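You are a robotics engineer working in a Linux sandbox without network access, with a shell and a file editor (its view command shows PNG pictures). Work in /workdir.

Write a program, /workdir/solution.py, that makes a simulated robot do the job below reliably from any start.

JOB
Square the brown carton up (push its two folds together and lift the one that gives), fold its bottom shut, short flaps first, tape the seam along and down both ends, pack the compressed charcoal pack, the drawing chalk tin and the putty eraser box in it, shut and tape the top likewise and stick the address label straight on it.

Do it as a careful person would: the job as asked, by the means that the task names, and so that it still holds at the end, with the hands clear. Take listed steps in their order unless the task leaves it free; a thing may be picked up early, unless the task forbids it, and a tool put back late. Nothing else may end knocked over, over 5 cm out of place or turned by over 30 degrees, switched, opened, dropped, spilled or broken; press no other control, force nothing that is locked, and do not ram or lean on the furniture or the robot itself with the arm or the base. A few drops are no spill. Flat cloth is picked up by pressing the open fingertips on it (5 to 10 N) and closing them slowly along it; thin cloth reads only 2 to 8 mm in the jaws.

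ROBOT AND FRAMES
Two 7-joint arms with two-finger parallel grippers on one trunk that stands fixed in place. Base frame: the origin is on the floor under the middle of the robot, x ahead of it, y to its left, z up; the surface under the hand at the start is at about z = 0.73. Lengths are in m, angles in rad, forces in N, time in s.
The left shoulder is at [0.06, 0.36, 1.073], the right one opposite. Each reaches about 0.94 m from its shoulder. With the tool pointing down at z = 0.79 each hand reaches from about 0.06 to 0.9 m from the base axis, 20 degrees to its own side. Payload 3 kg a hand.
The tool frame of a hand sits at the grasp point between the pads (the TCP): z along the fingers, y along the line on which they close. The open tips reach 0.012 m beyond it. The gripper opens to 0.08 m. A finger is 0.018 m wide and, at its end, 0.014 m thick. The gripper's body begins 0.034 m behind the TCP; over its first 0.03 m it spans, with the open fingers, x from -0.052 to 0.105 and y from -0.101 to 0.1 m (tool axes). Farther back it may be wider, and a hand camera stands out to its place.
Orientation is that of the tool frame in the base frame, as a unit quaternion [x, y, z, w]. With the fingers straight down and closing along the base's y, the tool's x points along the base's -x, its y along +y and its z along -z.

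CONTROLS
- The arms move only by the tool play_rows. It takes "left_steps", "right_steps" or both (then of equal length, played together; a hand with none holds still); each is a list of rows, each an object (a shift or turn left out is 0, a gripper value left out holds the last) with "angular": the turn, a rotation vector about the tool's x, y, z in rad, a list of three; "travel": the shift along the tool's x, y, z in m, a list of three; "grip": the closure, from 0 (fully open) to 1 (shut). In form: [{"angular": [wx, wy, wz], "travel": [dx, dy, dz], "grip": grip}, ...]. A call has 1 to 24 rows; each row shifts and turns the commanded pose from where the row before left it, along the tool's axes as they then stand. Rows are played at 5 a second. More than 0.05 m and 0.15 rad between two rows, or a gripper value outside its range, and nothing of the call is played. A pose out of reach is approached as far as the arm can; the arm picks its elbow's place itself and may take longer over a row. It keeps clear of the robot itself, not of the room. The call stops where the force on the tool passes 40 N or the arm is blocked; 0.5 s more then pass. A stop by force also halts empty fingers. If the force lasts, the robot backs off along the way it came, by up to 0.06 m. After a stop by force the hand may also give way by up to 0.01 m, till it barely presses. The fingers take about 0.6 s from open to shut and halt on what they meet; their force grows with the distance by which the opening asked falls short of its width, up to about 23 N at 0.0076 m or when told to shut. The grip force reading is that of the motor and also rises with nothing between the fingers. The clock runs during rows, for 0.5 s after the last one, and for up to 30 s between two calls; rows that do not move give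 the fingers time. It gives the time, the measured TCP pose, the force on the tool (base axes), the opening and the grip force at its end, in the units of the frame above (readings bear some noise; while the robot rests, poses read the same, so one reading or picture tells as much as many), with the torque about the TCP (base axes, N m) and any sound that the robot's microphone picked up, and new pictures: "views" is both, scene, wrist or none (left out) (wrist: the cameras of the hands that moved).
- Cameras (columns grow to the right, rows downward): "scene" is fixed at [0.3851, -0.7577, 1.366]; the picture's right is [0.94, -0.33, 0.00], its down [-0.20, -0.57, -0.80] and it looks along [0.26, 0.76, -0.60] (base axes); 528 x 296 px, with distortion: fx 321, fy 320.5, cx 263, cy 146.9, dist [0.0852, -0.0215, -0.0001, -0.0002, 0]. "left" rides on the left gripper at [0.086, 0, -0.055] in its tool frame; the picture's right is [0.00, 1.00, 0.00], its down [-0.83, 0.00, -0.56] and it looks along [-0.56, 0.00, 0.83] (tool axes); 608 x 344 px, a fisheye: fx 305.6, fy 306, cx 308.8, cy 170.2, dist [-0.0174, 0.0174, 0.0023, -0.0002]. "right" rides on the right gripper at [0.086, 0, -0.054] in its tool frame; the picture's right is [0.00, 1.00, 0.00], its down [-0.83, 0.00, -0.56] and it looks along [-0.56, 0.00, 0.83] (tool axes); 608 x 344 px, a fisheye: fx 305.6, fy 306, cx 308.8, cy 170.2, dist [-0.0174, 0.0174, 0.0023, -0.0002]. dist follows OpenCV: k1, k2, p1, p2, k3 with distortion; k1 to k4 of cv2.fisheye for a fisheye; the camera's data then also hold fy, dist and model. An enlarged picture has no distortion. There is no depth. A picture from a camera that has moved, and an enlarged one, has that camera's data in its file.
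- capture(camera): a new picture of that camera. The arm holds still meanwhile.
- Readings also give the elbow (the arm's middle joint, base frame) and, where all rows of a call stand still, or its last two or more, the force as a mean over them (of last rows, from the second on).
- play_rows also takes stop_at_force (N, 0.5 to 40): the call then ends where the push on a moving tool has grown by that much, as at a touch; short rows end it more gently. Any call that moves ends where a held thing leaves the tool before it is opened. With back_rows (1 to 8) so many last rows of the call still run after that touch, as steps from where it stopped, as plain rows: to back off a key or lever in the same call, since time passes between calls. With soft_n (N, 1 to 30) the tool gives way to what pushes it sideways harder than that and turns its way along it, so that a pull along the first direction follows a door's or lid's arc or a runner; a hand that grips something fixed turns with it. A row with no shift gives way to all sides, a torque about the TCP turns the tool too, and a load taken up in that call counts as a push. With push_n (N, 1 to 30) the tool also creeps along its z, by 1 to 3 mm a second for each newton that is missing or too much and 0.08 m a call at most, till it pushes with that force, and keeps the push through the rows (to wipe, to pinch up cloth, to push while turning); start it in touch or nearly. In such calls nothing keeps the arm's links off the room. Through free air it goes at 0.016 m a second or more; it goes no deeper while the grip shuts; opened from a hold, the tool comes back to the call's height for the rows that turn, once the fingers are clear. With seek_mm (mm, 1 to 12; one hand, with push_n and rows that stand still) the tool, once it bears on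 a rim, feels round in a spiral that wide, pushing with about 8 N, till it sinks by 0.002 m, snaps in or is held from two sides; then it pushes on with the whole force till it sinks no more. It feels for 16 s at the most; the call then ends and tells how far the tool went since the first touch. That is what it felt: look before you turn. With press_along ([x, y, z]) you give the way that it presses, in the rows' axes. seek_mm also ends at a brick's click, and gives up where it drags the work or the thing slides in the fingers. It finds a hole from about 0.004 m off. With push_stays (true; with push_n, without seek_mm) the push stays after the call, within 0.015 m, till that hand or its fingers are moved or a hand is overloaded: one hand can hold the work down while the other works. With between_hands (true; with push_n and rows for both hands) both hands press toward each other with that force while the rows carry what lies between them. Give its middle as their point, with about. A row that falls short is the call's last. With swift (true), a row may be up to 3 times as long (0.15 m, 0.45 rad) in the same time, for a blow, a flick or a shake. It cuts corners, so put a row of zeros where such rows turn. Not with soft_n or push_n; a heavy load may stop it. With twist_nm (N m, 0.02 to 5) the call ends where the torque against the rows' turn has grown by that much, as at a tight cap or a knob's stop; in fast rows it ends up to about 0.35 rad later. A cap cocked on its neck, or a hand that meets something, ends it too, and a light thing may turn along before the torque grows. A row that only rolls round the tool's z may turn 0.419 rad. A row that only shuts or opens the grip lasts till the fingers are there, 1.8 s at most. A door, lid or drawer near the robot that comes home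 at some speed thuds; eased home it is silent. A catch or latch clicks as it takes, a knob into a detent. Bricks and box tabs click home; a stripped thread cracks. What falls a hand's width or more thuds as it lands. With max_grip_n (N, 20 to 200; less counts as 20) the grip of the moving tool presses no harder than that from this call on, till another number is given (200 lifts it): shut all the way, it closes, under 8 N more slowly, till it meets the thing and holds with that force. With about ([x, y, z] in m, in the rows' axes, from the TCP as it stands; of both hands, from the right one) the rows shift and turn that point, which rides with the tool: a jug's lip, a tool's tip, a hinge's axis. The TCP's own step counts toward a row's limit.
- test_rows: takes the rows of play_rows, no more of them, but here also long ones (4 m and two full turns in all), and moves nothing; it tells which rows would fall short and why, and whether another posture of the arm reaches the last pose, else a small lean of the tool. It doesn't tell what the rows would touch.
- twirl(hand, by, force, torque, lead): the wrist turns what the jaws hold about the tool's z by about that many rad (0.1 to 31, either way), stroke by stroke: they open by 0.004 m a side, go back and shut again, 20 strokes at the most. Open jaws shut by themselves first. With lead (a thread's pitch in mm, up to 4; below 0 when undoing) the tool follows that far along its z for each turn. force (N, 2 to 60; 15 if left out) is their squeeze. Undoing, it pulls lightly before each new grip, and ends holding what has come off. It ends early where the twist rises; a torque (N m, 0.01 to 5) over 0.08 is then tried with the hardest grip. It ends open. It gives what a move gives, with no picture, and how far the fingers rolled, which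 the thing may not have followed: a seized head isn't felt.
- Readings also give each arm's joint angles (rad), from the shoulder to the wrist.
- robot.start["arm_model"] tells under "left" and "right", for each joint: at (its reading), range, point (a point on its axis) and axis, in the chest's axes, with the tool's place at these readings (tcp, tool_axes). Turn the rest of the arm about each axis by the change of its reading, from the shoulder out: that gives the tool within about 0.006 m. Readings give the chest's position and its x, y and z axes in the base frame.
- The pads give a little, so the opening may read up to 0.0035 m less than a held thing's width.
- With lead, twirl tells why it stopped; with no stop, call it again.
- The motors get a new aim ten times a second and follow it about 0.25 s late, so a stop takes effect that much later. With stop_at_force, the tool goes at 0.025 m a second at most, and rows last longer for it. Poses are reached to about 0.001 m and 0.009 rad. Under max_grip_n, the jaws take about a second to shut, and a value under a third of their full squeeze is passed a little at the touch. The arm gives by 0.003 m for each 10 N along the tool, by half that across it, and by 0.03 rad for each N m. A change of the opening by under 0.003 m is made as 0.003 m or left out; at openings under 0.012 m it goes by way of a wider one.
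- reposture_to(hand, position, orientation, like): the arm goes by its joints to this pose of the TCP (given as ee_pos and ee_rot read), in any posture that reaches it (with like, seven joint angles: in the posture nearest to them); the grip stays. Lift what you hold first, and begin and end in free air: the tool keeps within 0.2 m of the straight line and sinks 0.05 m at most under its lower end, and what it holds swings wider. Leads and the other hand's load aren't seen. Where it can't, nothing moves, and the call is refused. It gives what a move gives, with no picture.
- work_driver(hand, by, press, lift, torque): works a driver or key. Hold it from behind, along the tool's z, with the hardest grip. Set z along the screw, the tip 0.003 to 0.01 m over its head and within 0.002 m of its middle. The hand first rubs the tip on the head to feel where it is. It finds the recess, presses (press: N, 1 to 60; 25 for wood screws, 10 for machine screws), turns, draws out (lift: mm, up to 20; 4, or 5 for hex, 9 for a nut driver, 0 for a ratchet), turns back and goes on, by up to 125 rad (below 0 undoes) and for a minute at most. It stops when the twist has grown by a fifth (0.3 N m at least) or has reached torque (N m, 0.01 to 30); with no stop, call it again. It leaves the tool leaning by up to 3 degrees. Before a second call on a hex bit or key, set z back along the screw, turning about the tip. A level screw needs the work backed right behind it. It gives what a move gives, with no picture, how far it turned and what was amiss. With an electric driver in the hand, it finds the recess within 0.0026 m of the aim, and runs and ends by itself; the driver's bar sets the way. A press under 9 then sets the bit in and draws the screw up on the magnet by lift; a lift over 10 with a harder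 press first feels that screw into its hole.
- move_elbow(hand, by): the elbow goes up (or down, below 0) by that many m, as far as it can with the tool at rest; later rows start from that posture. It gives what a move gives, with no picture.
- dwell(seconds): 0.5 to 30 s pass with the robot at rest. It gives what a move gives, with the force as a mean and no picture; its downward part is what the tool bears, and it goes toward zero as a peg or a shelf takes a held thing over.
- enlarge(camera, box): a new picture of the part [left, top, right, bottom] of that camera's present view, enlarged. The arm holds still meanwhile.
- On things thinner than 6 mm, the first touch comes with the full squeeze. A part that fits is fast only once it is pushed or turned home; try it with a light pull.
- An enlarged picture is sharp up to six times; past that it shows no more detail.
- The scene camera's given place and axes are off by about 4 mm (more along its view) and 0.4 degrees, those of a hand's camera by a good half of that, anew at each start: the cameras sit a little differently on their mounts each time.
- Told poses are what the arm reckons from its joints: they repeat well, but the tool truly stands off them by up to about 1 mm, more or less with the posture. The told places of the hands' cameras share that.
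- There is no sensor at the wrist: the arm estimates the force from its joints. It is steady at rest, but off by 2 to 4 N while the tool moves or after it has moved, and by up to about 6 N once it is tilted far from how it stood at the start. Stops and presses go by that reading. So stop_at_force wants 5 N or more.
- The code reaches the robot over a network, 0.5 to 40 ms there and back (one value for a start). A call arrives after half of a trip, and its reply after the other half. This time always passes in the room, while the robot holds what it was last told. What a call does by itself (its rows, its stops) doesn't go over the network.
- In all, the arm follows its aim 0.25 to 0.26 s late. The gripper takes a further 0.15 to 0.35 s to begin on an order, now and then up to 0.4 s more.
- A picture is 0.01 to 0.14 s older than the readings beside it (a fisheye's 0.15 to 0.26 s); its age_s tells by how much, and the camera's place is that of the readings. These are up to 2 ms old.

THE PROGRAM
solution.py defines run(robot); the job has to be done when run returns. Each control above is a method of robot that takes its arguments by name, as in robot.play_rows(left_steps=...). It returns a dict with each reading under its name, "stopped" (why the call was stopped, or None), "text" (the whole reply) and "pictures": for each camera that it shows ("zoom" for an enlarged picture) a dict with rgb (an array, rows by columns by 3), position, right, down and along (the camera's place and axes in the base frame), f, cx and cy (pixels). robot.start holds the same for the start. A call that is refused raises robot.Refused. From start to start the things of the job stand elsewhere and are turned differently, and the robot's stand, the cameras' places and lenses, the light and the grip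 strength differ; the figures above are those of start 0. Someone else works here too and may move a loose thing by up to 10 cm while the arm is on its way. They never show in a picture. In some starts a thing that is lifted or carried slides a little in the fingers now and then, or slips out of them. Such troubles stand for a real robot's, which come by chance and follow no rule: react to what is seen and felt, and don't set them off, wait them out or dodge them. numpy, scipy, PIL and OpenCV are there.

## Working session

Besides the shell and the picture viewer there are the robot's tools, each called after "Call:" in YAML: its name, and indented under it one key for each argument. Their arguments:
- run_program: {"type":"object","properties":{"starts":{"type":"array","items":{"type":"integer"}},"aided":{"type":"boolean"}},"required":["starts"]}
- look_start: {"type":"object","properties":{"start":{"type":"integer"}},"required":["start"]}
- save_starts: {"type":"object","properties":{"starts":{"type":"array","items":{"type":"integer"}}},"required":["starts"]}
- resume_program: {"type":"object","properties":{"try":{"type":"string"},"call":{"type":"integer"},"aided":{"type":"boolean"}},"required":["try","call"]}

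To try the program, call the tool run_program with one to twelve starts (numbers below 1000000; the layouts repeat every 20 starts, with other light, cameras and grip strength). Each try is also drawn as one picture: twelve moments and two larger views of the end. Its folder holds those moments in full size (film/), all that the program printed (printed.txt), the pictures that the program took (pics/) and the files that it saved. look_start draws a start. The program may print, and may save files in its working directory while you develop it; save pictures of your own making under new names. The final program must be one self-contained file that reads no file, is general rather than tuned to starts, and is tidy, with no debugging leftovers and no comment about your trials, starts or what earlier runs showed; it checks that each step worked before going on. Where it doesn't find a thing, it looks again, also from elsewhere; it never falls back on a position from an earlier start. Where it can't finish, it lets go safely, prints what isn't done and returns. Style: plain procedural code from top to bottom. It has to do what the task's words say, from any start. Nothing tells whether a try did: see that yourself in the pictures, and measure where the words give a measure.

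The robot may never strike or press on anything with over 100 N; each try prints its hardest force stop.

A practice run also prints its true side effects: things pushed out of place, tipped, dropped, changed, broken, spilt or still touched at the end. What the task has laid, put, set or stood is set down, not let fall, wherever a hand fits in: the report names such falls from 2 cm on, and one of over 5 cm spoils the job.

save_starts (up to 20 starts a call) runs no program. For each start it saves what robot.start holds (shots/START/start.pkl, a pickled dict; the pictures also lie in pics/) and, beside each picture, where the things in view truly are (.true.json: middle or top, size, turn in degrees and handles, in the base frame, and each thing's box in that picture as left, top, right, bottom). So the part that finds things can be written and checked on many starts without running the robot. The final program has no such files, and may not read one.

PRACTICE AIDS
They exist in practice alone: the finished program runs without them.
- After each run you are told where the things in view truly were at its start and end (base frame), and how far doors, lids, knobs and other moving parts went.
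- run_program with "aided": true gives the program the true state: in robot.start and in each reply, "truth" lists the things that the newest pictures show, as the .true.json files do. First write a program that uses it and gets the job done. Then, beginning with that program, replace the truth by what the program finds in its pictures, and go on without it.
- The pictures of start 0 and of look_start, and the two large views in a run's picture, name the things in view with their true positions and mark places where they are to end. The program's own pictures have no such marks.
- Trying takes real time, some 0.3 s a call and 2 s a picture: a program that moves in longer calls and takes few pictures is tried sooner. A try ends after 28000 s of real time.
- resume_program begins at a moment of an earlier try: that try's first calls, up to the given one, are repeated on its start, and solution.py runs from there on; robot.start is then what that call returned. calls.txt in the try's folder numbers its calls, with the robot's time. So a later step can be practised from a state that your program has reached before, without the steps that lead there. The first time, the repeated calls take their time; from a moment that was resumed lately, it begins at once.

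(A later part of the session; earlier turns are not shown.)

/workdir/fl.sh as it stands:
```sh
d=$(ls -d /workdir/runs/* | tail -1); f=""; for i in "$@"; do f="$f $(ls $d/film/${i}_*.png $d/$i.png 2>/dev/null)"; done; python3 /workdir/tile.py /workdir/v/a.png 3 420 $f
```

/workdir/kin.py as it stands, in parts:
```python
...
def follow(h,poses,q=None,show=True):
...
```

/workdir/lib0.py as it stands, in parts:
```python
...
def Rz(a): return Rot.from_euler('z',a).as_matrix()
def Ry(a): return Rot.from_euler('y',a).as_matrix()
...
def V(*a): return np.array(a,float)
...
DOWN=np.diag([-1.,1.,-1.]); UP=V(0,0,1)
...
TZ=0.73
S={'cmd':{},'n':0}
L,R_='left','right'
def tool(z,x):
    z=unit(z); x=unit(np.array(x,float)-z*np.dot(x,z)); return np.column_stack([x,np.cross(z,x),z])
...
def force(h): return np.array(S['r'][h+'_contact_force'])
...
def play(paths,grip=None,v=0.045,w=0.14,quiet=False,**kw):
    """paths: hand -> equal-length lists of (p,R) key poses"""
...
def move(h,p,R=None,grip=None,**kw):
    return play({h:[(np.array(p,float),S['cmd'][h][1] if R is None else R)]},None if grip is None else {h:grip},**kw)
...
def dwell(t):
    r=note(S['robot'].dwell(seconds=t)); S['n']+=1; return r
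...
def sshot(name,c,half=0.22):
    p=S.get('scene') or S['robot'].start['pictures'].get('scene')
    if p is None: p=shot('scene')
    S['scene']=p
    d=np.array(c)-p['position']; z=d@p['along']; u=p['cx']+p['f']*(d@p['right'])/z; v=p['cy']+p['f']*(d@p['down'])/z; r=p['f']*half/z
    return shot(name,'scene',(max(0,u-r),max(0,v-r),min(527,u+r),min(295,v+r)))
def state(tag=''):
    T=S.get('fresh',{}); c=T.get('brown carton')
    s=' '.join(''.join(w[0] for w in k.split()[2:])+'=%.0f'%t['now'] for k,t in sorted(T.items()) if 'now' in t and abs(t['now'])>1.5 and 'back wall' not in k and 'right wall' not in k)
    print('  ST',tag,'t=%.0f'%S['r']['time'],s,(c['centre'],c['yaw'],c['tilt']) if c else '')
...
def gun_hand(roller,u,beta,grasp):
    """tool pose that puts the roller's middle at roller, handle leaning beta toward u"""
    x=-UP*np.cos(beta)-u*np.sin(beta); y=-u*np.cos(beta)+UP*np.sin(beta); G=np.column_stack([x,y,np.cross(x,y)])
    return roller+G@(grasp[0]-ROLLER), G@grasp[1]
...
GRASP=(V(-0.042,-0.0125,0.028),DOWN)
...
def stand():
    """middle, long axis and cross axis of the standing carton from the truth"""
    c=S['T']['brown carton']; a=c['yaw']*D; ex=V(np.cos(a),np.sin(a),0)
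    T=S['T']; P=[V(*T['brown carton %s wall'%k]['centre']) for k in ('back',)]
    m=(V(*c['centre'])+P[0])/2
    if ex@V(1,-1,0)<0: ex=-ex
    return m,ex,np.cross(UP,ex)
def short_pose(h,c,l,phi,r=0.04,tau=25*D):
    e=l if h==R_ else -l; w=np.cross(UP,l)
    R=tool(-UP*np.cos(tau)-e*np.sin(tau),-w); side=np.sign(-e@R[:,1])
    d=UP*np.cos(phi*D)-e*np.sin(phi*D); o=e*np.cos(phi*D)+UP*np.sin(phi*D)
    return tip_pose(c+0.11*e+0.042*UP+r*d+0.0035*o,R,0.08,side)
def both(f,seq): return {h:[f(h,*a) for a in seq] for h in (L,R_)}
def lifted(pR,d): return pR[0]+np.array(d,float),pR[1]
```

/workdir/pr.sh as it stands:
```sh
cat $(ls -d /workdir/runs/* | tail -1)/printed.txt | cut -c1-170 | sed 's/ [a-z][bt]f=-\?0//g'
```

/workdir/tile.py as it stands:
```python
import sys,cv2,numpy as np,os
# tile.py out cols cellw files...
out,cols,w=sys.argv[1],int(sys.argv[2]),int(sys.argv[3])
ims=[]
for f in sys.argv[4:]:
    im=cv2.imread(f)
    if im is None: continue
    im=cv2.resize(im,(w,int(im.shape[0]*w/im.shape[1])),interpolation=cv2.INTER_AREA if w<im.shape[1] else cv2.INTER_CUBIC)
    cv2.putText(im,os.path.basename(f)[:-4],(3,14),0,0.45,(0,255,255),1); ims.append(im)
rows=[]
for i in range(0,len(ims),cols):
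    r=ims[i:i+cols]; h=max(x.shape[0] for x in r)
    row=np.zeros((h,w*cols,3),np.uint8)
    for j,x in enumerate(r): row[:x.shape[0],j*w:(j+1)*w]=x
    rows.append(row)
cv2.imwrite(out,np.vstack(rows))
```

Call:
resume_program:
  try: "030_start14"
  call: 27
  aided: true

```text
start 14: the program ran to its end; ended at 105 s after 28 calls; force stops 0; side effects: parcel left bottom is still touched; picture: runs/035_start14/film.png
truly, at the start (base frame, m): brown carton middle [0.643, -0.105, 0.732], turned -90.0 degrees; compressed charcoal pack middle [0.626, 0.267, 0.76], turned -90.0 degrees; brown carton inside top [0.603, -0.105, 0.813], turned -90.0 degrees; drawing chalk tin middle [0.536, 0.282, 0.759], turned -90.0 degrees; putty eraser box middle [0.546, 0.167, 0.765], turned 0.0 degrees; address label middle [0.76, 0.14, 0.805], turned -90.0 degrees; order board middle [0.581, 0.237, 0.746], turned -90.0 degrees; brown carton front bottom flap middle [0.557, -0.105, 0.732], turned to 0.0 degrees (shut 90.0, open 0.0); brown carton left bottom flap middle [0.561, -0.075, 0.738], turned to 0.0 degrees (shut 90.0, open 0.0); brown carton left wall middle [0.643, -0.075, 0.738], turned to 2.0 degrees (shut 90.0, open 0.0); brown carton back bottom flap middle [0.557, -0.265, 0.741], turned to 0.0 degrees (shut 90.0, open 0.0); brown carton back wall middle [0.643, -0.265, 0.741], turned to 178.0 degrees (shut 90.0, open 0.0); brown carton right bottom flap middle [0.561, -0.295, 0.735], turned to -0.0 degrees (shut 90.0, open 0.0); brown carton right wall middle [0.643, -0.295, 0.735], turned to 2.0 degrees (shut 90.0, open 0.0); brown carton left top flap middle [0.725, -0.075, 0.738], turned to 0.0 degrees (shut 90.0, open 0.0); brown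 carton front top flap middle [0.729, -0.105, 0.732], turned to 0.0 degrees (shut 90.0, open 0.0)
truly, at the end (base frame, m): brown carton middle [0.534, -0.229, 0.856], turned -38.0 degrees; compressed charcoal pack middle [0.626, 0.267, 0.76], turned -90.0 degrees; brown carton inside top [0.584, -0.164, 0.896], turned -38.0 degrees; drawing chalk tin middle [0.536, 0.282, 0.759], turned -90.0 degrees; putty eraser box middle [0.546, 0.167, 0.765], turned 0.0 degrees; address label middle [0.76, 0.14, 0.805], turned -90.0 degrees; brown carton left bottom flap middle [0.527, -0.121, 0.917], turned to 63.2 degrees (shut 90.0, open 0.0); brown carton right bottom flap middle [0.645, -0.21, 0.91], turned to 73.9 degrees (shut 90.0, open 0.0); brown carton left wall middle [0.499, -0.097, 0.856], turned to 87.6 degrees (shut 90.0, open 0.0); brown carton right wall middle [0.675, -0.236, 0.856], turned to 87.6 degrees (shut 90.0, open 0.0); brown carton front bottom flap middle [0.534, -0.229, 0.943], turned to 0.2 degrees (shut 90.0, open 0.0); brown carton back bottom flap middle [0.64, -0.104, 0.943], turned to -0.2 degrees (shut 90.0, open 0.0); brown carton left top flap middle [0.499, -0.097, 0.774], turned to -0.0 degrees (shut 90.0, open 0.0); brown carton right top flap middle [0.674, -0.236, 0.774], turned to -0.0 degrees (shut 90.0, open 0.0); brown carton back wall middle [0.64, -0.104, 0.856], turned to 92.4 degrees (shut 90.0, open 0.0); brown carton front top flap middle [0.534, -0.228, 0.77], turned to 0.3 degrees (shut 90.0, open 0.0)
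truly, parts that move: brown carton front bottom flap turns from 90 (shut) to 0 (open) degrees: 0 at the start, 0 to 0.2 on the way, 0.2 at the end; brown carton left bottom flap turns from 90 (shut) to 0 (open) degrees: 0 at the start, 0 to 118.1 on the way, 63.2 at the end; brown carton left wall turns from 90 (shut) to 0 (open) degrees: 2 at the start, 2 to 92 on the way, 87.6 at the end; brown carton back bottom flap turns from 90 (shut) to 0 (open) degrees: 0 at the start, -2.3 to 0 on the way, -0.2 at the end; brown carton back wall turns from 90 (shut) to 0 (open) degrees: 178 at the start, 88 to 178 on the way, 92.4 at the end; brown carton right bottom flap turns from 90 (shut) to 0 (open) degrees: -0 at the start, -0 to 142.8 on the way, 73.9 at the end; brown carton right wall turns from 90 (shut) to 0 (open) degrees: 2 at the start, 2 to 92 on the way, 87.6 at the end; brown carton left top flap turns from 90 (shut) to 0 (open) degrees: 0 at the start, 0 to 0 on the way, -0 at the end
  ST  t=59 lw=92 ([0.644, -0.204, 0.732], -90.0, 0)
   F [2.6, -1.0, 0.8] M [0.01, -0.27, 0.18] op 0.0032 35.1 q [0.834, 0.834, 0.311, 1.721, -2.126, 1.445, 0.935]
  ST  t=67 bbf=-2 lw=87 ([0.54, -0.233, 0.865], -40.0, 87)
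  ST  t=68 lw=87 ([0.541, -0.235, 0.856], -40.0, 89)
  ST  t=71 lw=87 ([0.54, -0.236, 0.856], -40.0, 90)
[ 0.5955 -0.1755  0.856 ] [ 0.76604444 -0.64278761  0.        ]
  ST  t=75 lw=87 ([0.54, -0.236, 0.856], -40.0, 90)
  ST at 0 t=76 lbf=15 lw=89 rbf=15 ([0.542, -0.239, 0.862], -40.0, 90)
[-4.   3.7 -0.7] [ 3.8 -3.2  0.6]
  ST at 20 t=78 lbf=35 lw=89 rbf=34 ([0.542, -0.239, 0.865], -40.0, 90)
[-5.3  4.8  0.6] [ 5.1 -4.3  0.3]
  ST rest t=79 lbf=14 lw=90 rbf=14 ([0.543, -0.238, 0.856], -40.0, 90)
  ST at 45 t=81 lbf=52 lw=89 rbf=44 ([0.539, -0.235, 0.857], -39.0, 90)
[-3.9  3.   1.2] [ 4.3 -4.7  2.8]
  ST rest t=83 lbf=23 lw=89 rbf=19 ([0.539, -0.235, 0.856], -39.0, 90)
  ST at 70 t=85 lbf=74 lw=88 rbf=54 ([0.529, -0.227, 0.856], -39.0, 90)
[-2.1  1.   3.4] [ 2.  -2.   6.2]
  ST rest t=87 lbf=35 lw=88 rbf=25 ([0.526, -0.224, 0.856], -39.0, 90)
  ST at 90 t=89 btf=2 lbf=86 lw=88 rbf=76 ([0.53, -0.227, 0.856], -39.0, 90)
[-0.8  2.1  5. ] [-0.2  2.2 12. ]
  ST rest t=92 lbf=42 lw=88 rbf=36 ([0.529, -0.225, 0.856], -38.0, 90)
  ST at 110 t=94 lbf=99 lw=88 rbf=108 ([0.531, -0.226, 0.856], -38.0, 90)
[ 1.3 -0.1  3.9] [-1.6  1.5  9.9]
  ST rest t=96 lbf=51 lw=88 rbf=54 ([0.53, -0.226, 0.856], -38.0, 90)
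  ST at 125 t=98 lbf=111 lw=88 rbf=131 ([0.532, -0.226, 0.856], -38.0, 90)
[ 2.2 -1.3  3.2] [-0.2  2.9  9. ]
  ST rest t=100 lbf=58 lw=88 rbf=67 ([0.532, -0.227, 0.856], -38.0, 90)
  ST at 135 t=102 lbf=118 lw=88 rbf=143 ([0.532, -0.227, 0.856], -38.0, 90)
[ 4.  -2.3  4. ] [-3.7  1.3  7.5]
  ST rest t=104 lbf=63 lw=88 rbf=74 ([0.534, -0.229, 0.856], -38.0, 90)
  ST  t=104 lbf=63 lw=88 rbf=74 ([0.534, -0.229, 0.856], -38.0, 90)
```

```bash
cd /workdir; sh fl.sh 06 07 08 10 s0 s; sh pr.sh | head -12
```

```text
  ST  t=59 lw=92 ([0.644, -0.204, 0.732], -90.0, 0)
   F [2.6, -1.0, 0.8] M [0.01, -0.27, 0.18] op 0.0032 35.1 q [0.834, 0.834, 0.311, 1.721, -2.126, 1.445, 0.935]
  ST  t=67 bbf=-2 lw=87 ([0.54, -0.233, 0.865], -40.0, 87)
  ST  t=68 lw=87 ([0.541, -0.235, 0.856], -40.0, 89)
  ST  t=71 lw=87 ([0.54, -0.236, 0.856], -40.0, 90)
[ 0.5955 -0.1755  0.856 ] [ 0.76604444 -0.64278761  0.        ]
  ST  t=75 lw=87 ([0.54, -0.236, 0.856], -40.0, 90)
  ST at 0 t=76 lbf=15 lw=89 rbf=15 ([0.542, -0.239, 0.862], -40.0, 90)
[-4.   3.7 -0.7] [ 3.8 -3.2  0.6]
  ST at 20 t=78 lbf=35 lw=89 rbf=34 ([0.542, -0.239, 0.865], -40.0, 90)
[-5.3  4.8  0.6] [ 5.1 -4.3  0.3]
  ST rest t=79 lbf=14 lw=90 rbf=14 ([0.543, -0.238, 0.856], -40.0, 90)
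```

View /workdir/v/a.png

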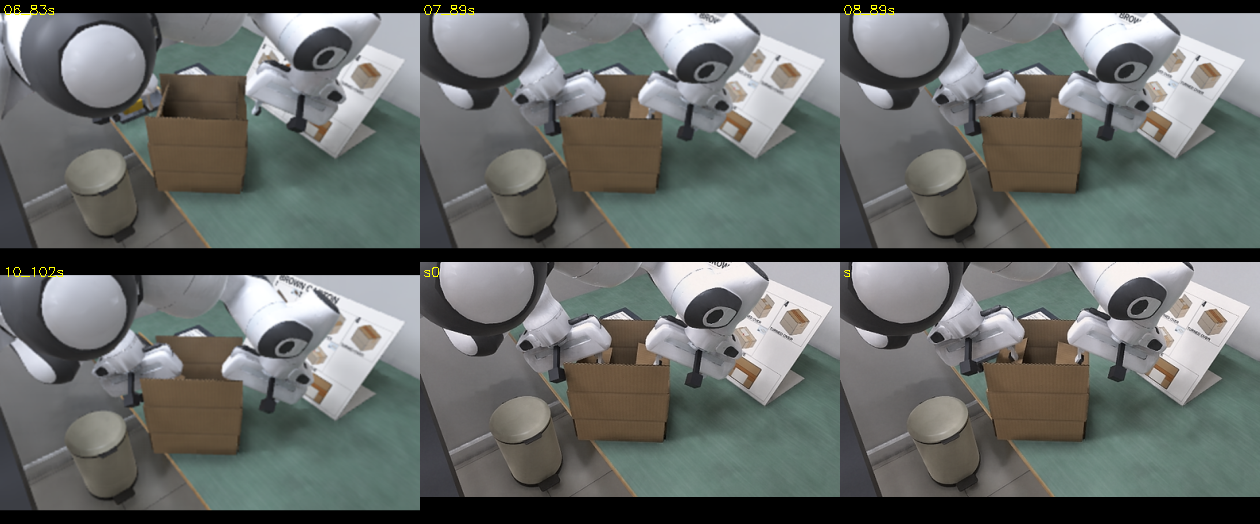

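```bash
cd /workdir; python3 - <<'EOF'
s=open('lib0.py').read()
a=s.index("def short_pose("); b=s.index("def both(")
s=s[:a]+'''def short_pose(h,c,l,phi,r=0.05,tau=25*D):
    e=l if h==R_ else -l; w=np.cross(UP,l)
    R=tool(-UP*np.cos(tau)-e*np.sin(tau),-w); side=np.sign(-e@R[:,1])
    d=UP*np.cos(phi*D)-e*np.sin(phi*D); o=e*np.cos(phi*D)+UP*np.sin(phi*D)
    return c+0.11*e+0.042*UP+r*d+0.0115*o-R@V(0,side*0.047,0.005),R
def long_pose(h,c,l,phi,r=0.055,tau=35*D):
    e=np.cross(UP,l)*(1 if h==L else -1)
    R=tool(-UP*np.cos(tau)-e*np.sin(tau),e)
    d=UP*np.cos(phi*D)-e*np.sin(phi*D); o=e*np.cos(phi*D)+UP*np.sin(phi*D)
    return c+0.08*e+0.0455*UP+r*d+0.0145*o-R@V(0,0,0.003),R
'''+s[b:]
open('lib0.py','w').write(s)
EOF
cat > e1.py <<'EOF'
def job():
    S['hush']=1
    c,l,w=stand(); print(c,l)
    sp=lambda h,phi,r=0.055:short_pose(h,c,l,phi,r)
    play({h:[lifted(sp(h,-25),0.1*UP),sp(h,-25,0.06)] for h in (L,R_)},{L:0,R_:0}); state()
    play(both(sp,[(a,0.06-max(a,0)/90*0.01) for a in range(0,91,10)]),v=0.01); state('90'); print(force(L),force(R_))
    play(both(sp,[(a,0.05-(a-90)/50*0.01) for a in range(100,141,10)]),v=0.01); state('140'); print(force(L),force(R_))
    dwell(10); print(force(L),force(R_))
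    play(both(sp,[(a,0.045) for a in range(130,59,-10)]),v=0.02); state('rest')
    play({h:[lifted(sp(h,60),0.14*UP)] for h in (L,R_)}); state()
    dwell(5); state()
    c,l,w=stand(); print(c,l)
    lp=lambda h,phi,r=0.06:long_pose(h,c,l,phi,r)
    play({L:[(V(0.5,0.1,1.1),DOWN),lifted(lp(L,-25),0.1*UP)]},{L:0.1})
    play({h:[lifted(lp(h,-25),0.1*UP),lp(h,-25)] for h in (L,R_)},{L:0.1,R_:0.1}); state()
    for a in (0,5,10,15,20,30,45,60,75,90):
        play(both(lp,[(a,0.06-a/90*0.01)]),v=0.006); state(a); print(force(L),force(R_))
    sshot('s',c,0.3); state()
EOF
cat lib0.py e1.py > solution.py; sed -n 28,42p runs/035_start14/calls.txt
```

```text
28 53.9 s play_rows
29 58.9 s play_rows
30 60.4 s play_rows
31 65.8 s play_rows
32 66.7 s play_rows
33 67.8 s play_rows
34 69.0 s play_rows
35 69.7 s play_rows
36 70.9 s play_rows
37 74.8 s play_rows
38 76.5 s play_rows
39 77.8 s play_rows
40 79.2 s play_rows
41 80.9 s play_rows
42 82.9 s play_rows
```

Call:
resume_program:
  try: "035_start14"
  call: 36
  aided: true

```text
start 14: the program ran to its end; ended at 114 s after 17 calls; force stops 1, the hardest at 42 N; side effects: parcel back bottom is still touched; parcel front bottom is still touched; picture: runs/036_start14/film.png
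truly, at the start (base frame, m): brown carton middle [0.643, -0.105, 0.732], turned -90.0 degrees; compressed charcoal pack middle [0.626, 0.267, 0.76], turned -90.0 degrees; brown carton inside top [0.603, -0.105, 0.813], turned -90.0 degrees; drawing chalk tin middle [0.536, 0.282, 0.759], turned -90.0 degrees; putty eraser box middle [0.546, 0.167, 0.765], turned 0.0 degrees; address label middle [0.76, 0.14, 0.805], turned -90.0 degrees; order board middle [0.581, 0.237, 0.746], turned -90.0 degrees; brown carton front bottom flap middle [0.557, -0.105, 0.732], turned to 0.0 degrees (shut 90.0, open 0.0); brown carton left bottom flap middle [0.561, -0.075, 0.738], turned to 0.0 degrees (shut 90.0, open 0.0); brown carton left wall middle [0.643, -0.075, 0.738], turned to 2.0 degrees (shut 90.0, open 0.0); brown carton back bottom flap middle [0.557, -0.265, 0.741], turned to 0.0 degrees (shut 90.0, open 0.0); brown carton back wall middle [0.643, -0.265, 0.741], turned to 178.0 degrees (shut 90.0, open 0.0); brown carton right bottom flap middle [0.561, -0.295, 0.735], turned to -0.0 degrees (shut 90.0, open 0.0); brown carton right wall middle [0.643, -0.295, 0.735], turned to 2.0 degrees (shut 90.0, open 0.0); brown carton left top flap middle [0.725, -0.075, 0.738], turned to 0.0 degrees (shut 90.0, open 0.0); brown carton front top flap middle [0.729, -0.105, 0.732], turned to 0.0 degrees (shut 90.0, open 0.0)
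truly, at the end (base frame, m): brown carton middle [0.547, -0.234, 0.856], turned -40.0 degrees; compressed charcoal pack middle [0.626, 0.267, 0.76], turned -90.0 degrees; brown carton inside top [0.599, -0.171, 0.896], turned -40.0 degrees; drawing chalk tin middle [0.536, 0.282, 0.759], turned -90.0 degrees; putty eraser box middle [0.546, 0.167, 0.765], turned 0.0 degrees; address label middle [0.76, 0.14, 0.805], turned -90.0 degrees; brown carton front bottom flap middle [0.554, -0.225, 0.941], turned to 16.5 degrees (shut 90.0, open 0.0); brown carton back bottom flap middle [0.645, -0.117, 0.941], turned to 16.0 degrees (shut 90.0, open 0.0); brown carton back wall middle [0.652, -0.108, 0.856], turned to 90.1 degrees (shut 90.0, open 0.0); brown carton right bottom flap middle [0.654, -0.217, 0.905], turned to 80.6 degrees (shut 90.0, open 0.0); brown carton left bottom flap middle [0.544, -0.125, 0.905], turned to 81.0 degrees (shut 90.0, open 0.0); brown carton right wall middle [0.685, -0.243, 0.856], turned to 89.9 degrees (shut 90.0, open 0.0); brown carton left wall middle [0.514, -0.099, 0.856], turned to 89.9 degrees (shut 90.0, open 0.0); brown carton front top flap middle [0.546, -0.235, 0.77], turned to -1.5 degrees (shut 90.0, open 0.0); brown carton back top flap middle [0.65, -0.111, 0.77], turned to 4.4 degrees (shut 90.0, open 0.0); brown carton right top flap middle [0.685, -0.243, 0.774], turned to -0.0 degrees (shut 90.0, open 0.0)
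truly, parts that move: brown carton front bottom flap turns from 90 (shut) to 0 (open) degrees: 0 at the start, 0 to 17.7 on the way, 16.5 at the end; brown carton left bottom flap turns from 90 (shut) to 0 (open) degrees: 0 at the start, 0 to 134.1 on the way, 81 at the end; brown carton left wall turns from 90 (shut) to 0 (open) degrees: 2 at the start, 2 to 92 on the way, 89.9 at the end; brown carton back bottom flap turns from 90 (shut) to 0 (open) degrees: 0 at the start, -2.3 to 17.6 on the way, 16 at the end; brown carton back wall turns from 90 (shut) to 0 (open) degrees: 178 at the start, 88 to 178 on the way, 90.1 at the end; brown carton right bottom flap turns from 90 (shut) to 0 (open) degrees: -0 at the start, -0 to 132.8 on the way, 80.6 at the end; brown carton right wall turns from 90 (shut) to 0 (open) degrees: 2 at the start, 2 to 92 on the way, 89.9 at the end; brown carton left top flap turns from 90 (shut) to 0 (open) degrees: 0 at the start, 0 to 0 on the way, -0 at the end
[ 0.5955 -0.1755  0.856 ] [ 0.76604444 -0.64278761  0.        ]
  ST  t=75 lw=87 ([0.54, -0.236, 0.856], -40.0, 90)
  ST 90 t=78 lbf=85 lw=90 rbf=86 ([0.542, -0.238, 0.856], -40.0, 90)
[-0.2  0.7  5.3] [ 1.5 -0.6  6.2]
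  ST 140 t=80 lbf=133 lw=89 rbf=133 ([0.542, -0.238, 0.856], -40.0, 90)
[ 3.2 -2.4  2.9] [-3.2  3.1  3.5]
[ 3.2 -2.   2.1] [-2.6  3.2  3. ]
  ST rest t=92 lbf=81 lw=89 rbf=80 ([0.542, -0.238, 0.856], -40.0, 90)
  ST  t=94 lbf=81 lw=89 rbf=80 ([0.542, -0.238, 0.856], -40.0, 90)
  ST  t=99 lbf=81 lw=89 rbf=80 ([0.542, -0.238, 0.856], -40.0, 90)
[ 0.5955 -0.176   0.856 ] [ 0.76604444 -0.64278761  0.        ]
  ST  t=107 lbf=81 lw=89 rbf=80 ([0.542, -0.238, 0.856], -40.0, 90)
  ST 0 t=109 fbf=2 lbf=81 lw=89 rbf=80 ([0.542, -0.238, 0.856], -40.0, 90)
[2.7 0.7 0.3] [-2.1 -1.2  0.9]
  ST 5 t=110 bbf=6 fbf=6 lbf=81 lw=89 rbf=80 ([0.542, -0.238, 0.856], -40.0, 90)
[3.4 2.1 0.4] [-5.6 -1.7  2.4]
  ST 10 t=110 bbf=10 fbf=11 lbf=81 lw=89 rbf=80 ([0.542, -0.238, 0.856], -40.0, 90)
[5.5 3.4 0.6] [-6.6 -1.9  3. ]
  ST 15 t=111 bbf=14 fbf=15 lbf=81 lw=90 rbf=80 ([0.542, -0.238, 0.856], -40.0, 90)
[6.7 4.5 1.5] [-5.6 -5.4  3.6]
  ST 20 t=112 bbf=16 btf=2 fbf=16 lbf=81 lw=90 rbf=80 ([0.543, -0.238, 0.856], -40.0, 90)
[8.7 8.6 2. ] [-10.5  -8.4   3.5]
  ST 30 t=113 bbf=18 btf=4 fbf=18 lbf=81 lw=90 rbf=81 ([0.545, -0.235, 0.856], -40.0, 90)
[17.5 20.5  8.8] [-19.2 -18.8  11. ]
STOPPED stopped in row 3 (right hand): the force on the tool passed its limit at 42 N (the readings are from after the stop); the commanded pose is now the measured one
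    left [ 0.6503 -0.1088  0.9673] aim [ 0.6296 -0.1353  0.9531] F [4.1, 5.3, 2.2] M [0.0, -0.02, 0.1] [0.555, 0.853, -0.037, 1.089, 0.627, 1.36, -1.925]
    right [ 0.5502 -0.2357  0.9623] aim [ 0.5614 -0.2167  0.9531] F [-6.2, -3.4, 3.4] M [-0.4, 0.05, 0.14] [0.733, -0.058, -0.461, 2.543, 1.173, 0.328, -1.679]
  ST halt t=114 bbf=16 btf=4 fbf=16 ftf=-2 lbf=81 lw=90 rbf=81 ([0.547, -0.234, 0.856], -40.0, 90)
```

```bash
cd /workdir; sh fl.sh 08 09 10 11 s halt; sh pr.sh | head -12
```

```text
[ 0.5955 -0.1755  0.856 ] [ 0.76604444 -0.64278761  0.        ]
  ST  t=75 lw=87 ([0.54, -0.236, 0.856], -40.0, 90)
  ST 90 t=78 lbf=85 lw=90 rbf=86 ([0.542, -0.238, 0.856], -40.0, 90)
[-0.2  0.7  5.3] [ 1.5 -0.6  6.2]
  ST 140 t=80 lbf=133 lw=89 rbf=133 ([0.542, -0.238, 0.856], -40.0, 90)
[ 3.2 -2.4  2.9] [-3.2  3.1  3.5]
[ 3.2 -2.   2.1] [-2.6  3.2  3. ]
  ST rest t=92 lbf=81 lw=89 rbf=80 ([0.542, -0.238, 0.856], -40.0, 90)
  ST  t=94 lbf=81 lw=89 rbf=80 ([0.542, -0.238, 0.856], -40.0, 90)
  ST  t=99 lbf=81 lw=89 rbf=80 ([0.542, -0.238, 0.856], -40.0, 90)
[ 0.5955 -0.176   0.856 ] [ 0.76604444 -0.64278761  0.        ]
  ST  t=107 lbf=81 lw=89 rbf=80 ([0.542, -0.238, 0.856], -40.0, 90)
```

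View /workdir/v/a.png

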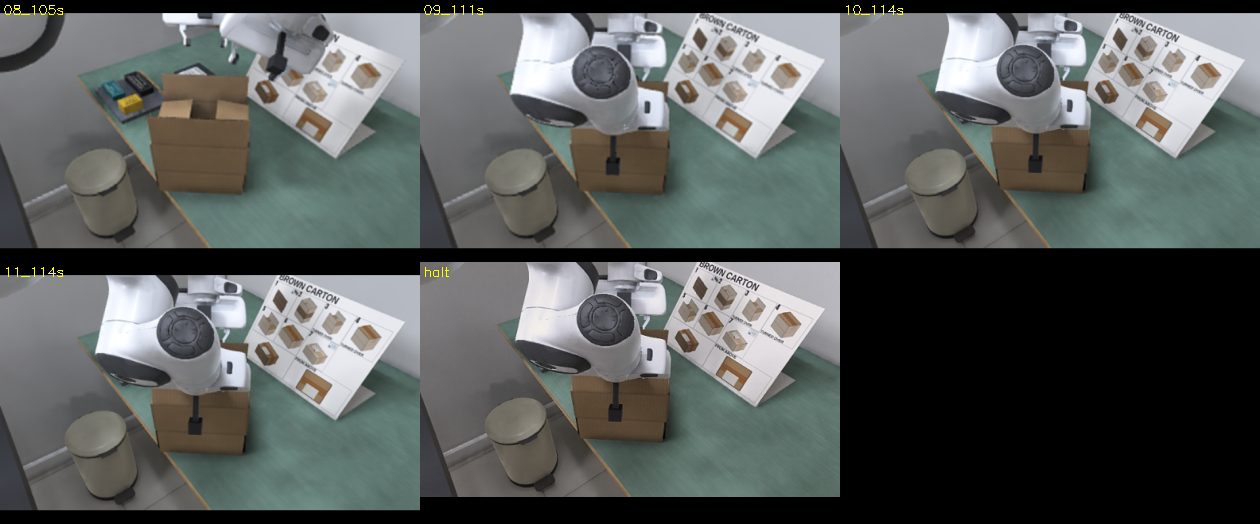

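```bash
cd /workdir; cat > e1.py <<'EOF'
def job():
    S['hush']=1
    c,l,w=stand(); print(c,l)
    sp=lambda h,phi,r=0.055:short_pose(h,c,l,phi,r)
    play({h:[lifted(sp(h,-25),0.1*UP),sp(h,-25,0.06)] for h in (L,R_)},{L:0,R_:0},quiet=True)
    play(both(sp,[(a,0.06-max(a,0)/90*0.01) for a in range(0,91,10)]),v=0.01)
    for t in (5,10,20,30,30):
        play(both(sp,[(a,0.045) for a in range(90,131,10)]),v=0.01); state('in')
        dwell(t)
        play(both(sp,[(a,0.045) for a in range(120,59,-10)]),v=0.02); state('rest %d'%t)
    play({h:[lifted(sp(h,60),0.14*UP)] for h in (L,R_)}); state()
    c,l,w=stand(); print(c,l)
    lp=lambda h,phi,r=0.06:long_pose(h,c,l,phi,r)
    play({L:[(V(0.5,0.1,1.1),DOWN),lifted(lp(L,-25),0.1*UP)]},{L:0.1})
    play({h:[lifted(lp(h,-25),0.1*UP),lp(h,-25)] for h in (L,R_)},{L:0.1,R_:0.1}); state()
    for a in (0,15,30,45,60,75,90):
        play(both(lp,[(a,0.06-a/90*0.01)]),v=0.006); state(a); print(force(L),force(R_))
    for t in (10,20,30):
        play(both(lp,[(a,0.05) for a in (60,75,90,93)]),v=0.01); state('in'); dwell(t)
        play(both(lp,[(a,0.05) for a in (75,60,45,30)]),v=0.02); state('rest %d'%t)
    sshot('s',c,0.3); state()
EOF
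cat lib0.py e1.py > solution.py
```

```text
(no output)
```

Call:
resume_program:
  try: "035_start14"
  call: 36
  aided: true

```text
start 14: the program ran to its end; ended at 208 s after 24 calls; force stops 1, the hardest at 42 N; side effects: parcel back bottom is still touched; parcel front bottom is still touched; picture: runs/037_start14/film.png
truly, at the start (base frame, m): brown carton middle [0.643, -0.105, 0.732], turned -90.0 degrees; compressed charcoal pack middle [0.626, 0.267, 0.76], turned -90.0 degrees; brown carton inside top [0.603, -0.105, 0.813], turned -90.0 degrees; drawing chalk tin middle [0.536, 0.282, 0.759], turned -90.0 degrees; putty eraser box middle [0.546, 0.167, 0.765], turned 0.0 degrees; address label middle [0.76, 0.14, 0.805], turned -90.0 degrees; order board middle [0.581, 0.237, 0.746], turned -90.0 degrees; brown carton front bottom flap middle [0.557, -0.105, 0.732], turned to 0.0 degrees (shut 90.0, open 0.0); brown carton left bottom flap middle [0.561, -0.075, 0.738], turned to 0.0 degrees (shut 90.0, open 0.0); brown carton left wall middle [0.643, -0.075, 0.738], turned to 2.0 degrees (shut 90.0, open 0.0); brown carton back bottom flap middle [0.557, -0.265, 0.741], turned to 0.0 degrees (shut 90.0, open 0.0); brown carton back wall middle [0.643, -0.265, 0.741], turned to 178.0 degrees (shut 90.0, open 0.0); brown carton right bottom flap middle [0.561, -0.295, 0.735], turned to -0.0 degrees (shut 90.0, open 0.0); brown carton right wall middle [0.643, -0.295, 0.735], turned to 2.0 degrees (shut 90.0, open 0.0); brown carton left top flap middle [0.725, -0.075, 0.738], turned to 0.0 degrees (shut 90.0, open 0.0); brown carton front top flap middle [0.729, -0.105, 0.732], turned to 0.0 degrees (shut 90.0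, open 0.0)
truly, at the end (base frame, m): brown carton middle [0.547, -0.234, 0.856], turned -40.0 degrees; compressed charcoal pack middle [0.626, 0.267, 0.76], turned -90.0 degrees; brown carton inside top [0.599, -0.171, 0.896], turned -40.0 degrees; putty eraser box middle [0.546, 0.167, 0.765], turned 0.0 degrees; address label middle [0.76, 0.14, 0.805], turned -90.0 degrees; brown carton front bottom flap middle [0.552, -0.228, 0.942], turned to 10.7 degrees (shut 90.0, open 0.0); brown carton back bottom flap middle [0.647, -0.114, 0.942], turned to 10.4 degrees (shut 90.0, open 0.0); brown carton right bottom flap middle [0.655, -0.218, 0.908], turned to 76.3 degrees (shut 90.0, open 0.0); brown carton left bottom flap middle [0.544, -0.125, 0.908], turned to 76.2 degrees (shut 90.0, open 0.0); brown carton right wall middle [0.686, -0.243, 0.856], turned to 89.9 degrees (shut 90.0, open 0.0); brown carton left wall middle [0.514, -0.1, 0.856], turned to 89.9 degrees (shut 90.0, open 0.0); brown carton front top flap middle [0.547, -0.235, 0.77], turned to -1.3 degrees (shut 90.0, open 0.0); brown carton right top flap middle [0.685, -0.243, 0.774], turned to -0.0 degrees (shut 90.0, open 0.0); brown carton left top flap middle [0.514, -0.1, 0.774], turned to -0.0 degrees (shut 90.0, open 0.0); label feeder middle [0.786, 0.14, 0.767], turned -90.0 degrees; leaflet middle [1.014, -0.16, 0.863], turned -90.0 degrees
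truly, parts that move: brown carton front bottom flap turns from 90 (shut) to 0 (open) degrees: 0 at the start, 0 to 11 on the way, 10.7 at the end; brown carton left bottom flap turns from 90 (shut) to 0 (open) degrees: 0 at the start, 0 to 126.2 on the way, 76.2 at the end; brown carton left wall turns from 90 (shut) to 0 (open) degrees: 2 at the start, 2 to 89.9 on the way, 89.9 at the end; brown carton back bottom flap turns from 90 (shut) to 0 (open) degrees: 0 at the start, -0.2 to 10.9 on the way, 10.4 at the end; brown carton back wall turns from 90 (shut) to 0 (open) degrees: 178 at the start, 90.1 to 178 on the way, 90.1 at the end; brown carton right bottom flap turns from 90 (shut) to 0 (open) degrees: -0 at the start, -0 to 126.2 on the way, 76.3 at the end; brown carton right wall turns from 90 (shut) to 0 (open) degrees: 2 at the start, 2 to 89.9 on the way, 89.9 at the end; brown carton left top flap turns from 90 (shut) to 0 (open) degrees: 0 at the start, 0 to 0 on the way, -0 at the end
[ 0.5955 -0.1755  0.856 ] [ 0.76604444 -0.64278761  0.        ]
  ST in t=80 lbf=124 lw=90 rbf=124 ([0.543, -0.238, 0.856], -40.0, 90)
  ST rest 5 t=87 lbf=73 lw=90 rbf=73 ([0.543, -0.238, 0.856], -40.0, 90)
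  ST in t=89 lbf=126 lw=90 rbf=125 ([0.543, -0.237, 0.856], -40.0, 90)
  ST rest 10 t=102 lbf=76 lw=90 rbf=76 ([0.543, -0.238, 0.856], -40.0, 90)
  ST in t=104 lbf=126 lw=90 rbf=125 ([0.543, -0.238, 0.856], -40.0, 90)
  ST rest 20 t=126 lbf=76 lw=89 rbf=76 ([0.542, -0.238, 0.856], -40.0, 90)
  ST in t=128 lbf=126 lw=89 rbf=126 ([0.542, -0.237, 0.856], -40.0, 90)
  ST rest 30 t=161 lbf=76 lw=89 rbf=76 ([0.542, -0.237, 0.856], -40.0, 90)
  ST in t=163 lbf=126 lw=89 rbf=126 ([0.542, -0.237, 0.856], -40.0, 90)
  ST rest 30 t=195 lbf=76 lw=89 rbf=76 ([0.542, -0.237, 0.856], -40.0, 90)
  ST  t=196 lbf=76 lw=89 rbf=76 ([0.542, -0.237, 0.856], -40.0, 90)
[ 0.595 -0.175  0.856] [ 0.76604444 -0.64278761  0.        ]
  ST  t=204 lbf=76 lw=89 rbf=76 ([0.542, -0.237, 0.856], -40.0, 90)
  ST 0 t=206 lbf=76 lw=89 rbf=76 ([0.541, -0.237, 0.856], -40.0, 90)
[ 2.3  0.  -0.1] [-2.1  0.6  1.3]
  ST 15 t=207 bbf=11 fbf=11 lbf=76 lw=90 rbf=76 ([0.544, -0.238, 0.856], -40.0, 90)
[8.9 9.1 3.2] [ -8.9 -10.5   1.9]
STOPPED stopped in row 3 (right hand): the force on the tool passed its limit at 42 N (the readings are from after the stop); the commanded pose is now the measured one
    left [ 0.6532 -0.1036  0.9663] aim [ 0.6374 -0.1245  0.9603] F [4.1, 2.9, 0.9] M [-0.02, 0.12, 0.07] [0.531, 0.848, -0.003, 1.098, 0.597, 1.349, -1.92]
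    right [ 0.5451 -0.2395  0.9636] aim [ 0.5526 -0.2255  0.9603] F [-4.0, -2.5, 3.0] M [-0.23, 0.0, 0.16] [0.731, -0.079, -0.468, 2.56, 1.152, 0.33, -1.67]
  ST halt t=208 bbf=10 fbf=11 lbf=76 lw=90 rbf=76 ([0.547, -0.234, 0.856], -40.0, 90)
```

```bash
cd /workdir
cat >> lib0.py <<'EOF'
def fold_short(c,l,top=153):
    sp=lambda h,phi,r=0.055:short_pose(h,c,l,phi,r)
    play({h:[lifted(sp(h,-25),0.1*UP),sp(h,-25,0.06)] for h in (L,R_)},{L:0,R_:0},quiet=True)
    play(both(sp,[(a,np.interp(a,(0,90,150),(0.06,0.05,0.04))) for a in list(range(0,top-4,10))+[top]]),v=0.01); state('in'); print(force(L),force(R_))
    dwell(8)
    play(both(sp,[(a,0.045) for a in range(140,69,-10)]),v=0.02)
    play({h:[lifted(sp(h,60),0.14*UP)] for h in (L,R_)}); state('rest')
def fold_long(c,l):
    lp=lambda h,phi,r=0.06:long_pose(h,c,l,phi,r)
    play({L:[(V(0.5,0.1,1.1),DOWN),lifted(lp(L,-25),0.1*UP)]},{L:0.1})
    play({h:[lifted(lp(h,-25),0.1*UP),lp(h,-25)] for h in (L,R_)},{L:0.1,R_:0.1}); state()
    for a in (15,30,45,60,75,90,94):
        play(both(lp,[(a,0.06-a/90*0.01)]),v=0.01); state(a); print(force(L),force(R_))
    dwell(8)
    play(both(lp,[(a,0.05) for a in (75,60,45,30)]),v=0.02); state('rest')
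    play({h:[lifted(lp(h,20),0.1*UP)] for h in (L,R_)})
EOF
cat > e1.py <<'EOF'
def job():
    S['hush']=1
    c,l,w=stand(); fold_short(c,l)
    c,l,w=stand(); fold_long(c,l)
    move(R_,V(0.3,-0.55,1.05),DOWN)
    move(L,V(0.5,0.1,1.1),DOWN)
    sshot('s',c,0.3); state()
EOF
cat lib0.py e1.py > solution.py
cat > t1.py <<'EOF'
import kin, numpy as np
exec(open('lib0.py').read())
for h in (L,R_): kin.M[h]['range'][3][0]=0.5
for flip,lean in ((1,0),(-1,0),(-1,35)):
  gr=(GRASP[0],Ry(-lean*D)@DOWN@np.diag([flip,flip,1.]))
  for psi in (50,70,90,110):
    out=[]
    for cx in (0.53,0.6,0.68):
      for top in (0.1760,0.098):
        w=V(np.cos(psi*D),np.sin(psi*D),0); u=np.cross(UP,w); c=V(cx,-0.18,TZ+top)
        pk=(V(0.55,-0.68,0.9),gr[1])
        path=[(V(0.5,-0.5,1.0),Rz(-90*D*(flip<0))@DOWN),pk]+[gun_hand(c+a*u+z*UP,u,b*D,gr) for a,z,b in ((-0.2,0.05,0),(-0.126,-0.05,0),(-0.126,0.012,0),(0,0.012,0),(0.126,0.012,55),(0.126,-0.05,55),(0.126,-0.05,35))]
        q,e,m=kin.follow('right',path,show=False); out.append('%.2f/%.2f'%(e,m))
    print(flip,lean,psi,out)
EOF
python3 t1.py
```

```text
1 0 50 ['0.14/0.00', '0.15/0.00', '0.06/0.00', '0.07/0.00', '0.00/0.02', '0.00/0.06']
1 0 70 ['0.13/0.00', '0.14/0.00', '0.00/0.02', '0.00/0.04', '0.00/0.23', '0.00/0.26']
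1 0 90 ['0.12/0.00', '0.06/0.00', '0.00/0.09', '0.00/0.14', '0.43/0.00', '0.41/0.00']
1 0 110 ['0.00/0.24', '0.00/0.26', '0.33/0.00', '0.31/0.00', '0.82/0.00', '1.70/0.00']
-1 0 50 ['0.57/0.00', '0.53/0.00', '0.59/0.00', '0.54/0.00', '0.62/0.00', '0.57/0.00']
-1 0 70 ['0.61/0.00', '0.57/0.00', '0.64/0.00', '0.60/0.00', '0.69/0.00', '0.66/0.00']
-1 0 90 ['0.65/0.00', '0.61/0.00', '0.69/0.00', '0.66/0.00', '1.00/0.00', '0.96/0.00']
-1 0 110 ['0.68/0.00', '0.65/0.00', '0.88/0.00', '0.83/0.00', '1.07/0.00', '1.03/0.00']
-1 35 50 ['0.73/0.00', '0.68/0.00', '0.74/0.00', '0.70/0.00', '0.78/0.00', '0.74/0.00']
-1 35 70 ['0.84/0.00', '0.67/0.00', '0.76/0.00', '0.70/0.00', '0.80/0.00', '0.76/0.00']
-1 35 90 ['0.73/0.00', '0.80/0.00', '0.75/0.00', '0.71/0.00', '1.00/0.00', '0.95/0.00']
-1 35 110 ['0.69/0.00', '0.65/0.00', '0.85/0.00', '0.79/0.00', '1.01/0.00', '0.96/0.00']
```

Call:
resume_program:
  try: "035_start14"
  call: 36
  aided: true

```text
start 14: the program ran to its end; ended at 125 s after 21 calls; force stops 0; side effects: none; picture: runs/038_start14/film.png
truly, at the start (base frame, m): brown carton middle [0.643, -0.105, 0.732], turned -90.0 degrees; compressed charcoal pack middle [0.626, 0.267, 0.76], turned -90.0 degrees; brown carton inside top [0.603, -0.105, 0.813], turned -90.0 degrees; drawing chalk tin middle [0.536, 0.282, 0.759], turned -90.0 degrees; putty eraser box middle [0.546, 0.167, 0.765], turned 0.0 degrees; address label middle [0.76, 0.14, 0.805], turned -90.0 degrees; order board middle [0.581, 0.237, 0.746], turned -90.0 degrees; brown carton front bottom flap middle [0.557, -0.105, 0.732], turned to 0.0 degrees (shut 90.0, open 0.0); brown carton left bottom flap middle [0.561, -0.075, 0.738], turned to 0.0 degrees (shut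 90.0, open 0.0); brown carton left wall middle [0.643, -0.075, 0.738], turned to 2.0 degrees (shut 90.0, open 0.0); brown carton back bottom flap middle [0.557, -0.265, 0.741], turned to 0.0 degrees (shut 90.0, open 0.0); brown carton back wall middle [0.643, -0.265, 0.741], turned to 178.0 degrees (shut 90.0, open 0.0); brown carton right bottom flap middle [0.561, -0.295, 0.735], turned to -0.0 degrees (shut 90.0, open 0.0); brown carton right wall middle [0.643, -0.295, 0.735], turned to 2.0 degrees (shut 90.0, open 0.0); brown carton left top flap middle [0.725, -0.075, 0.738], turned to 0.0 degrees (shut 90.0, open 0.0); brown carton front top flap middle [0.729, -0.105, 0.732], turned to 0.0 degrees (shut 90.0, open 0.0)
truly, at the end (base frame, m): brown carton middle [0.543, -0.237, 0.856], turned -40.0 degrees; compressed charcoal pack middle [0.626, 0.267, 0.76], turned -90.0 degrees; brown carton inside top [0.595, -0.175, 0.896], turned -40.0 degrees; drawing chalk tin middle [0.536, 0.282, 0.759], turned -90.0 degrees; putty eraser box middle [0.546, 0.167, 0.765], turned 0.0 degrees; address label middle [0.76, 0.14, 0.805], turned -90.0 degrees; brown carton left bottom flap middle [0.541, -0.129, 0.9], turned to 87.9 degrees (shut 90.0, open 0.0); brown carton left wall middle [0.51, -0.103, 0.856], turned to 89.8 degrees (shut 90.0, open 0.0); brown carton back bottom flap middle [0.628, -0.137, 0.927], turned to 52.6 degrees (shut 90.0, open 0.0); brown carton back wall middle [0.648, -0.112, 0.856], turned to 90.2 degrees (shut 90.0, open 0.0); brown carton front bottom flap middle [0.564, -0.212, 0.927], turned to 52.8 degrees (shut 90.0, open 0.0); brown carton left top flap middle [0.51, -0.103, 0.774], turned to -0.0 degrees (shut 90.0, open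 0.0); order board middle [0.581, 0.237, 0.746], turned -90.0 degrees; brown carton right bottom flap middle [0.65, -0.22, 0.9], turned to 87.4 degrees (shut 90.0, open 0.0); label feeder middle [0.786, 0.14, 0.767], turned -90.0 degrees
truly, parts that move: brown carton front bottom flap turns from 90 (shut) to 0 (open) degrees: 0 at the start, 0 to 90.3 on the way, 52.8 at the end; brown carton left bottom flap turns from 90 (shut) to 0 (open) degrees: 0 at the start, 0 to 146 on the way, 87.9 at the end; brown carton left wall turns from 90 (shut) to 0 (open) degrees: 2 at the start, 2 to 89.8 on the way, 89.8 at the end; brown carton back bottom flap turns from 90 (shut) to 0 (open) degrees: 0 at the start, -0.2 to 90.1 on the way, 52.6 at the end; brown carton back wall turns from 90 (shut) to 0 (open) degrees: 178 at the start, 90.2 to 178 on the way, 90.2 at the end; brown carton right bottom flap turns from 90 (shut) to 0 (open) degrees: -0 at the start, -0 to 143.7 on the way, 87.4 at the end; brown carton right wall turns from 90 (shut) to 0 (open) degrees: 2 at the start, 2 to 89.8 on the way, 89.8 at the end; brown carton left top flap turns from 90 (shut) to 0 (open) degrees: 0 at the start, 0 to 0 on the way, -0 at the end
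  ST in t=80 lbf=146 lw=89 rbf=143 ([0.543, -0.237, 0.856], -40.0, 90)
[ 4.4 -2.3  2.6] [-5.   3.7  9.2]
  ST rest t=92 lbf=88 lw=90 rbf=86 ([0.542, -0.238, 0.856], -40.0, 90)
  ST  t=99 lbf=88 lw=90 rbf=86 ([0.542, -0.238, 0.856], -40.0, 90)
  ST 15 t=101 bbf=14 fbf=15 lbf=88 lw=90 rbf=86 ([0.542, -0.238, 0.856], -40.0, 90)
[5.  5.4 2. ] [-5.2 -3.3  3.5]
  ST 30 t=102 bbf=28 fbf=29 lbf=88 lw=89 rbf=86 ([0.542, -0.237, 0.856], -40.0, 90)
[5.8 4.5 1.7] [-6.1 -2.9  2.8]
  ST 45 t=103 bbf=42 fbf=41 lbf=88 lw=90 rbf=87 ([0.543, -0.237, 0.856], -40.0, 90)
[4.9 5.3 0.5] [-6.4 -4.6  2.4]
  ST 60 t=104 bbf=54 fbf=54 lbf=88 lw=90 rbf=88 ([0.543, -0.237, 0.856], -40.0, 90)
[4.3 4.3 1.8] [-4.6 -5.9  3.2]
  ST 75 t=105 bbf=69 fbf=71 lbf=89 lw=90 rbf=88 ([0.543, -0.237, 0.856], -40.0, 90)
[5.6 5.8 5.4] [-5.7 -3.6  5.9]
  ST 90 t=106 bbf=85 fbf=87 lbf=90 lw=90 rbf=90 ([0.543, -0.238, 0.856], -40.0, 90)
[4.3 4.5 6.7] [-3.8 -2.3  9. ]
  ST 94 t=106 bbf=89 fbf=90 lbf=90 lw=90 rbf=90 ([0.543, -0.237, 0.856], -40.0, 90)
[2.  4.9 6.3] [-3.  -1.5  8.2]
  ST rest t=116 bbf=53 fbf=53 lbf=88 lw=90 rbf=87 ([0.543, -0.237, 0.856], -40.0, 90)
  ST  t=124 bbf=53 fbf=53 lbf=88 lw=90 rbf=87 ([0.543, -0.237, 0.856], -40.0, 90)
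```

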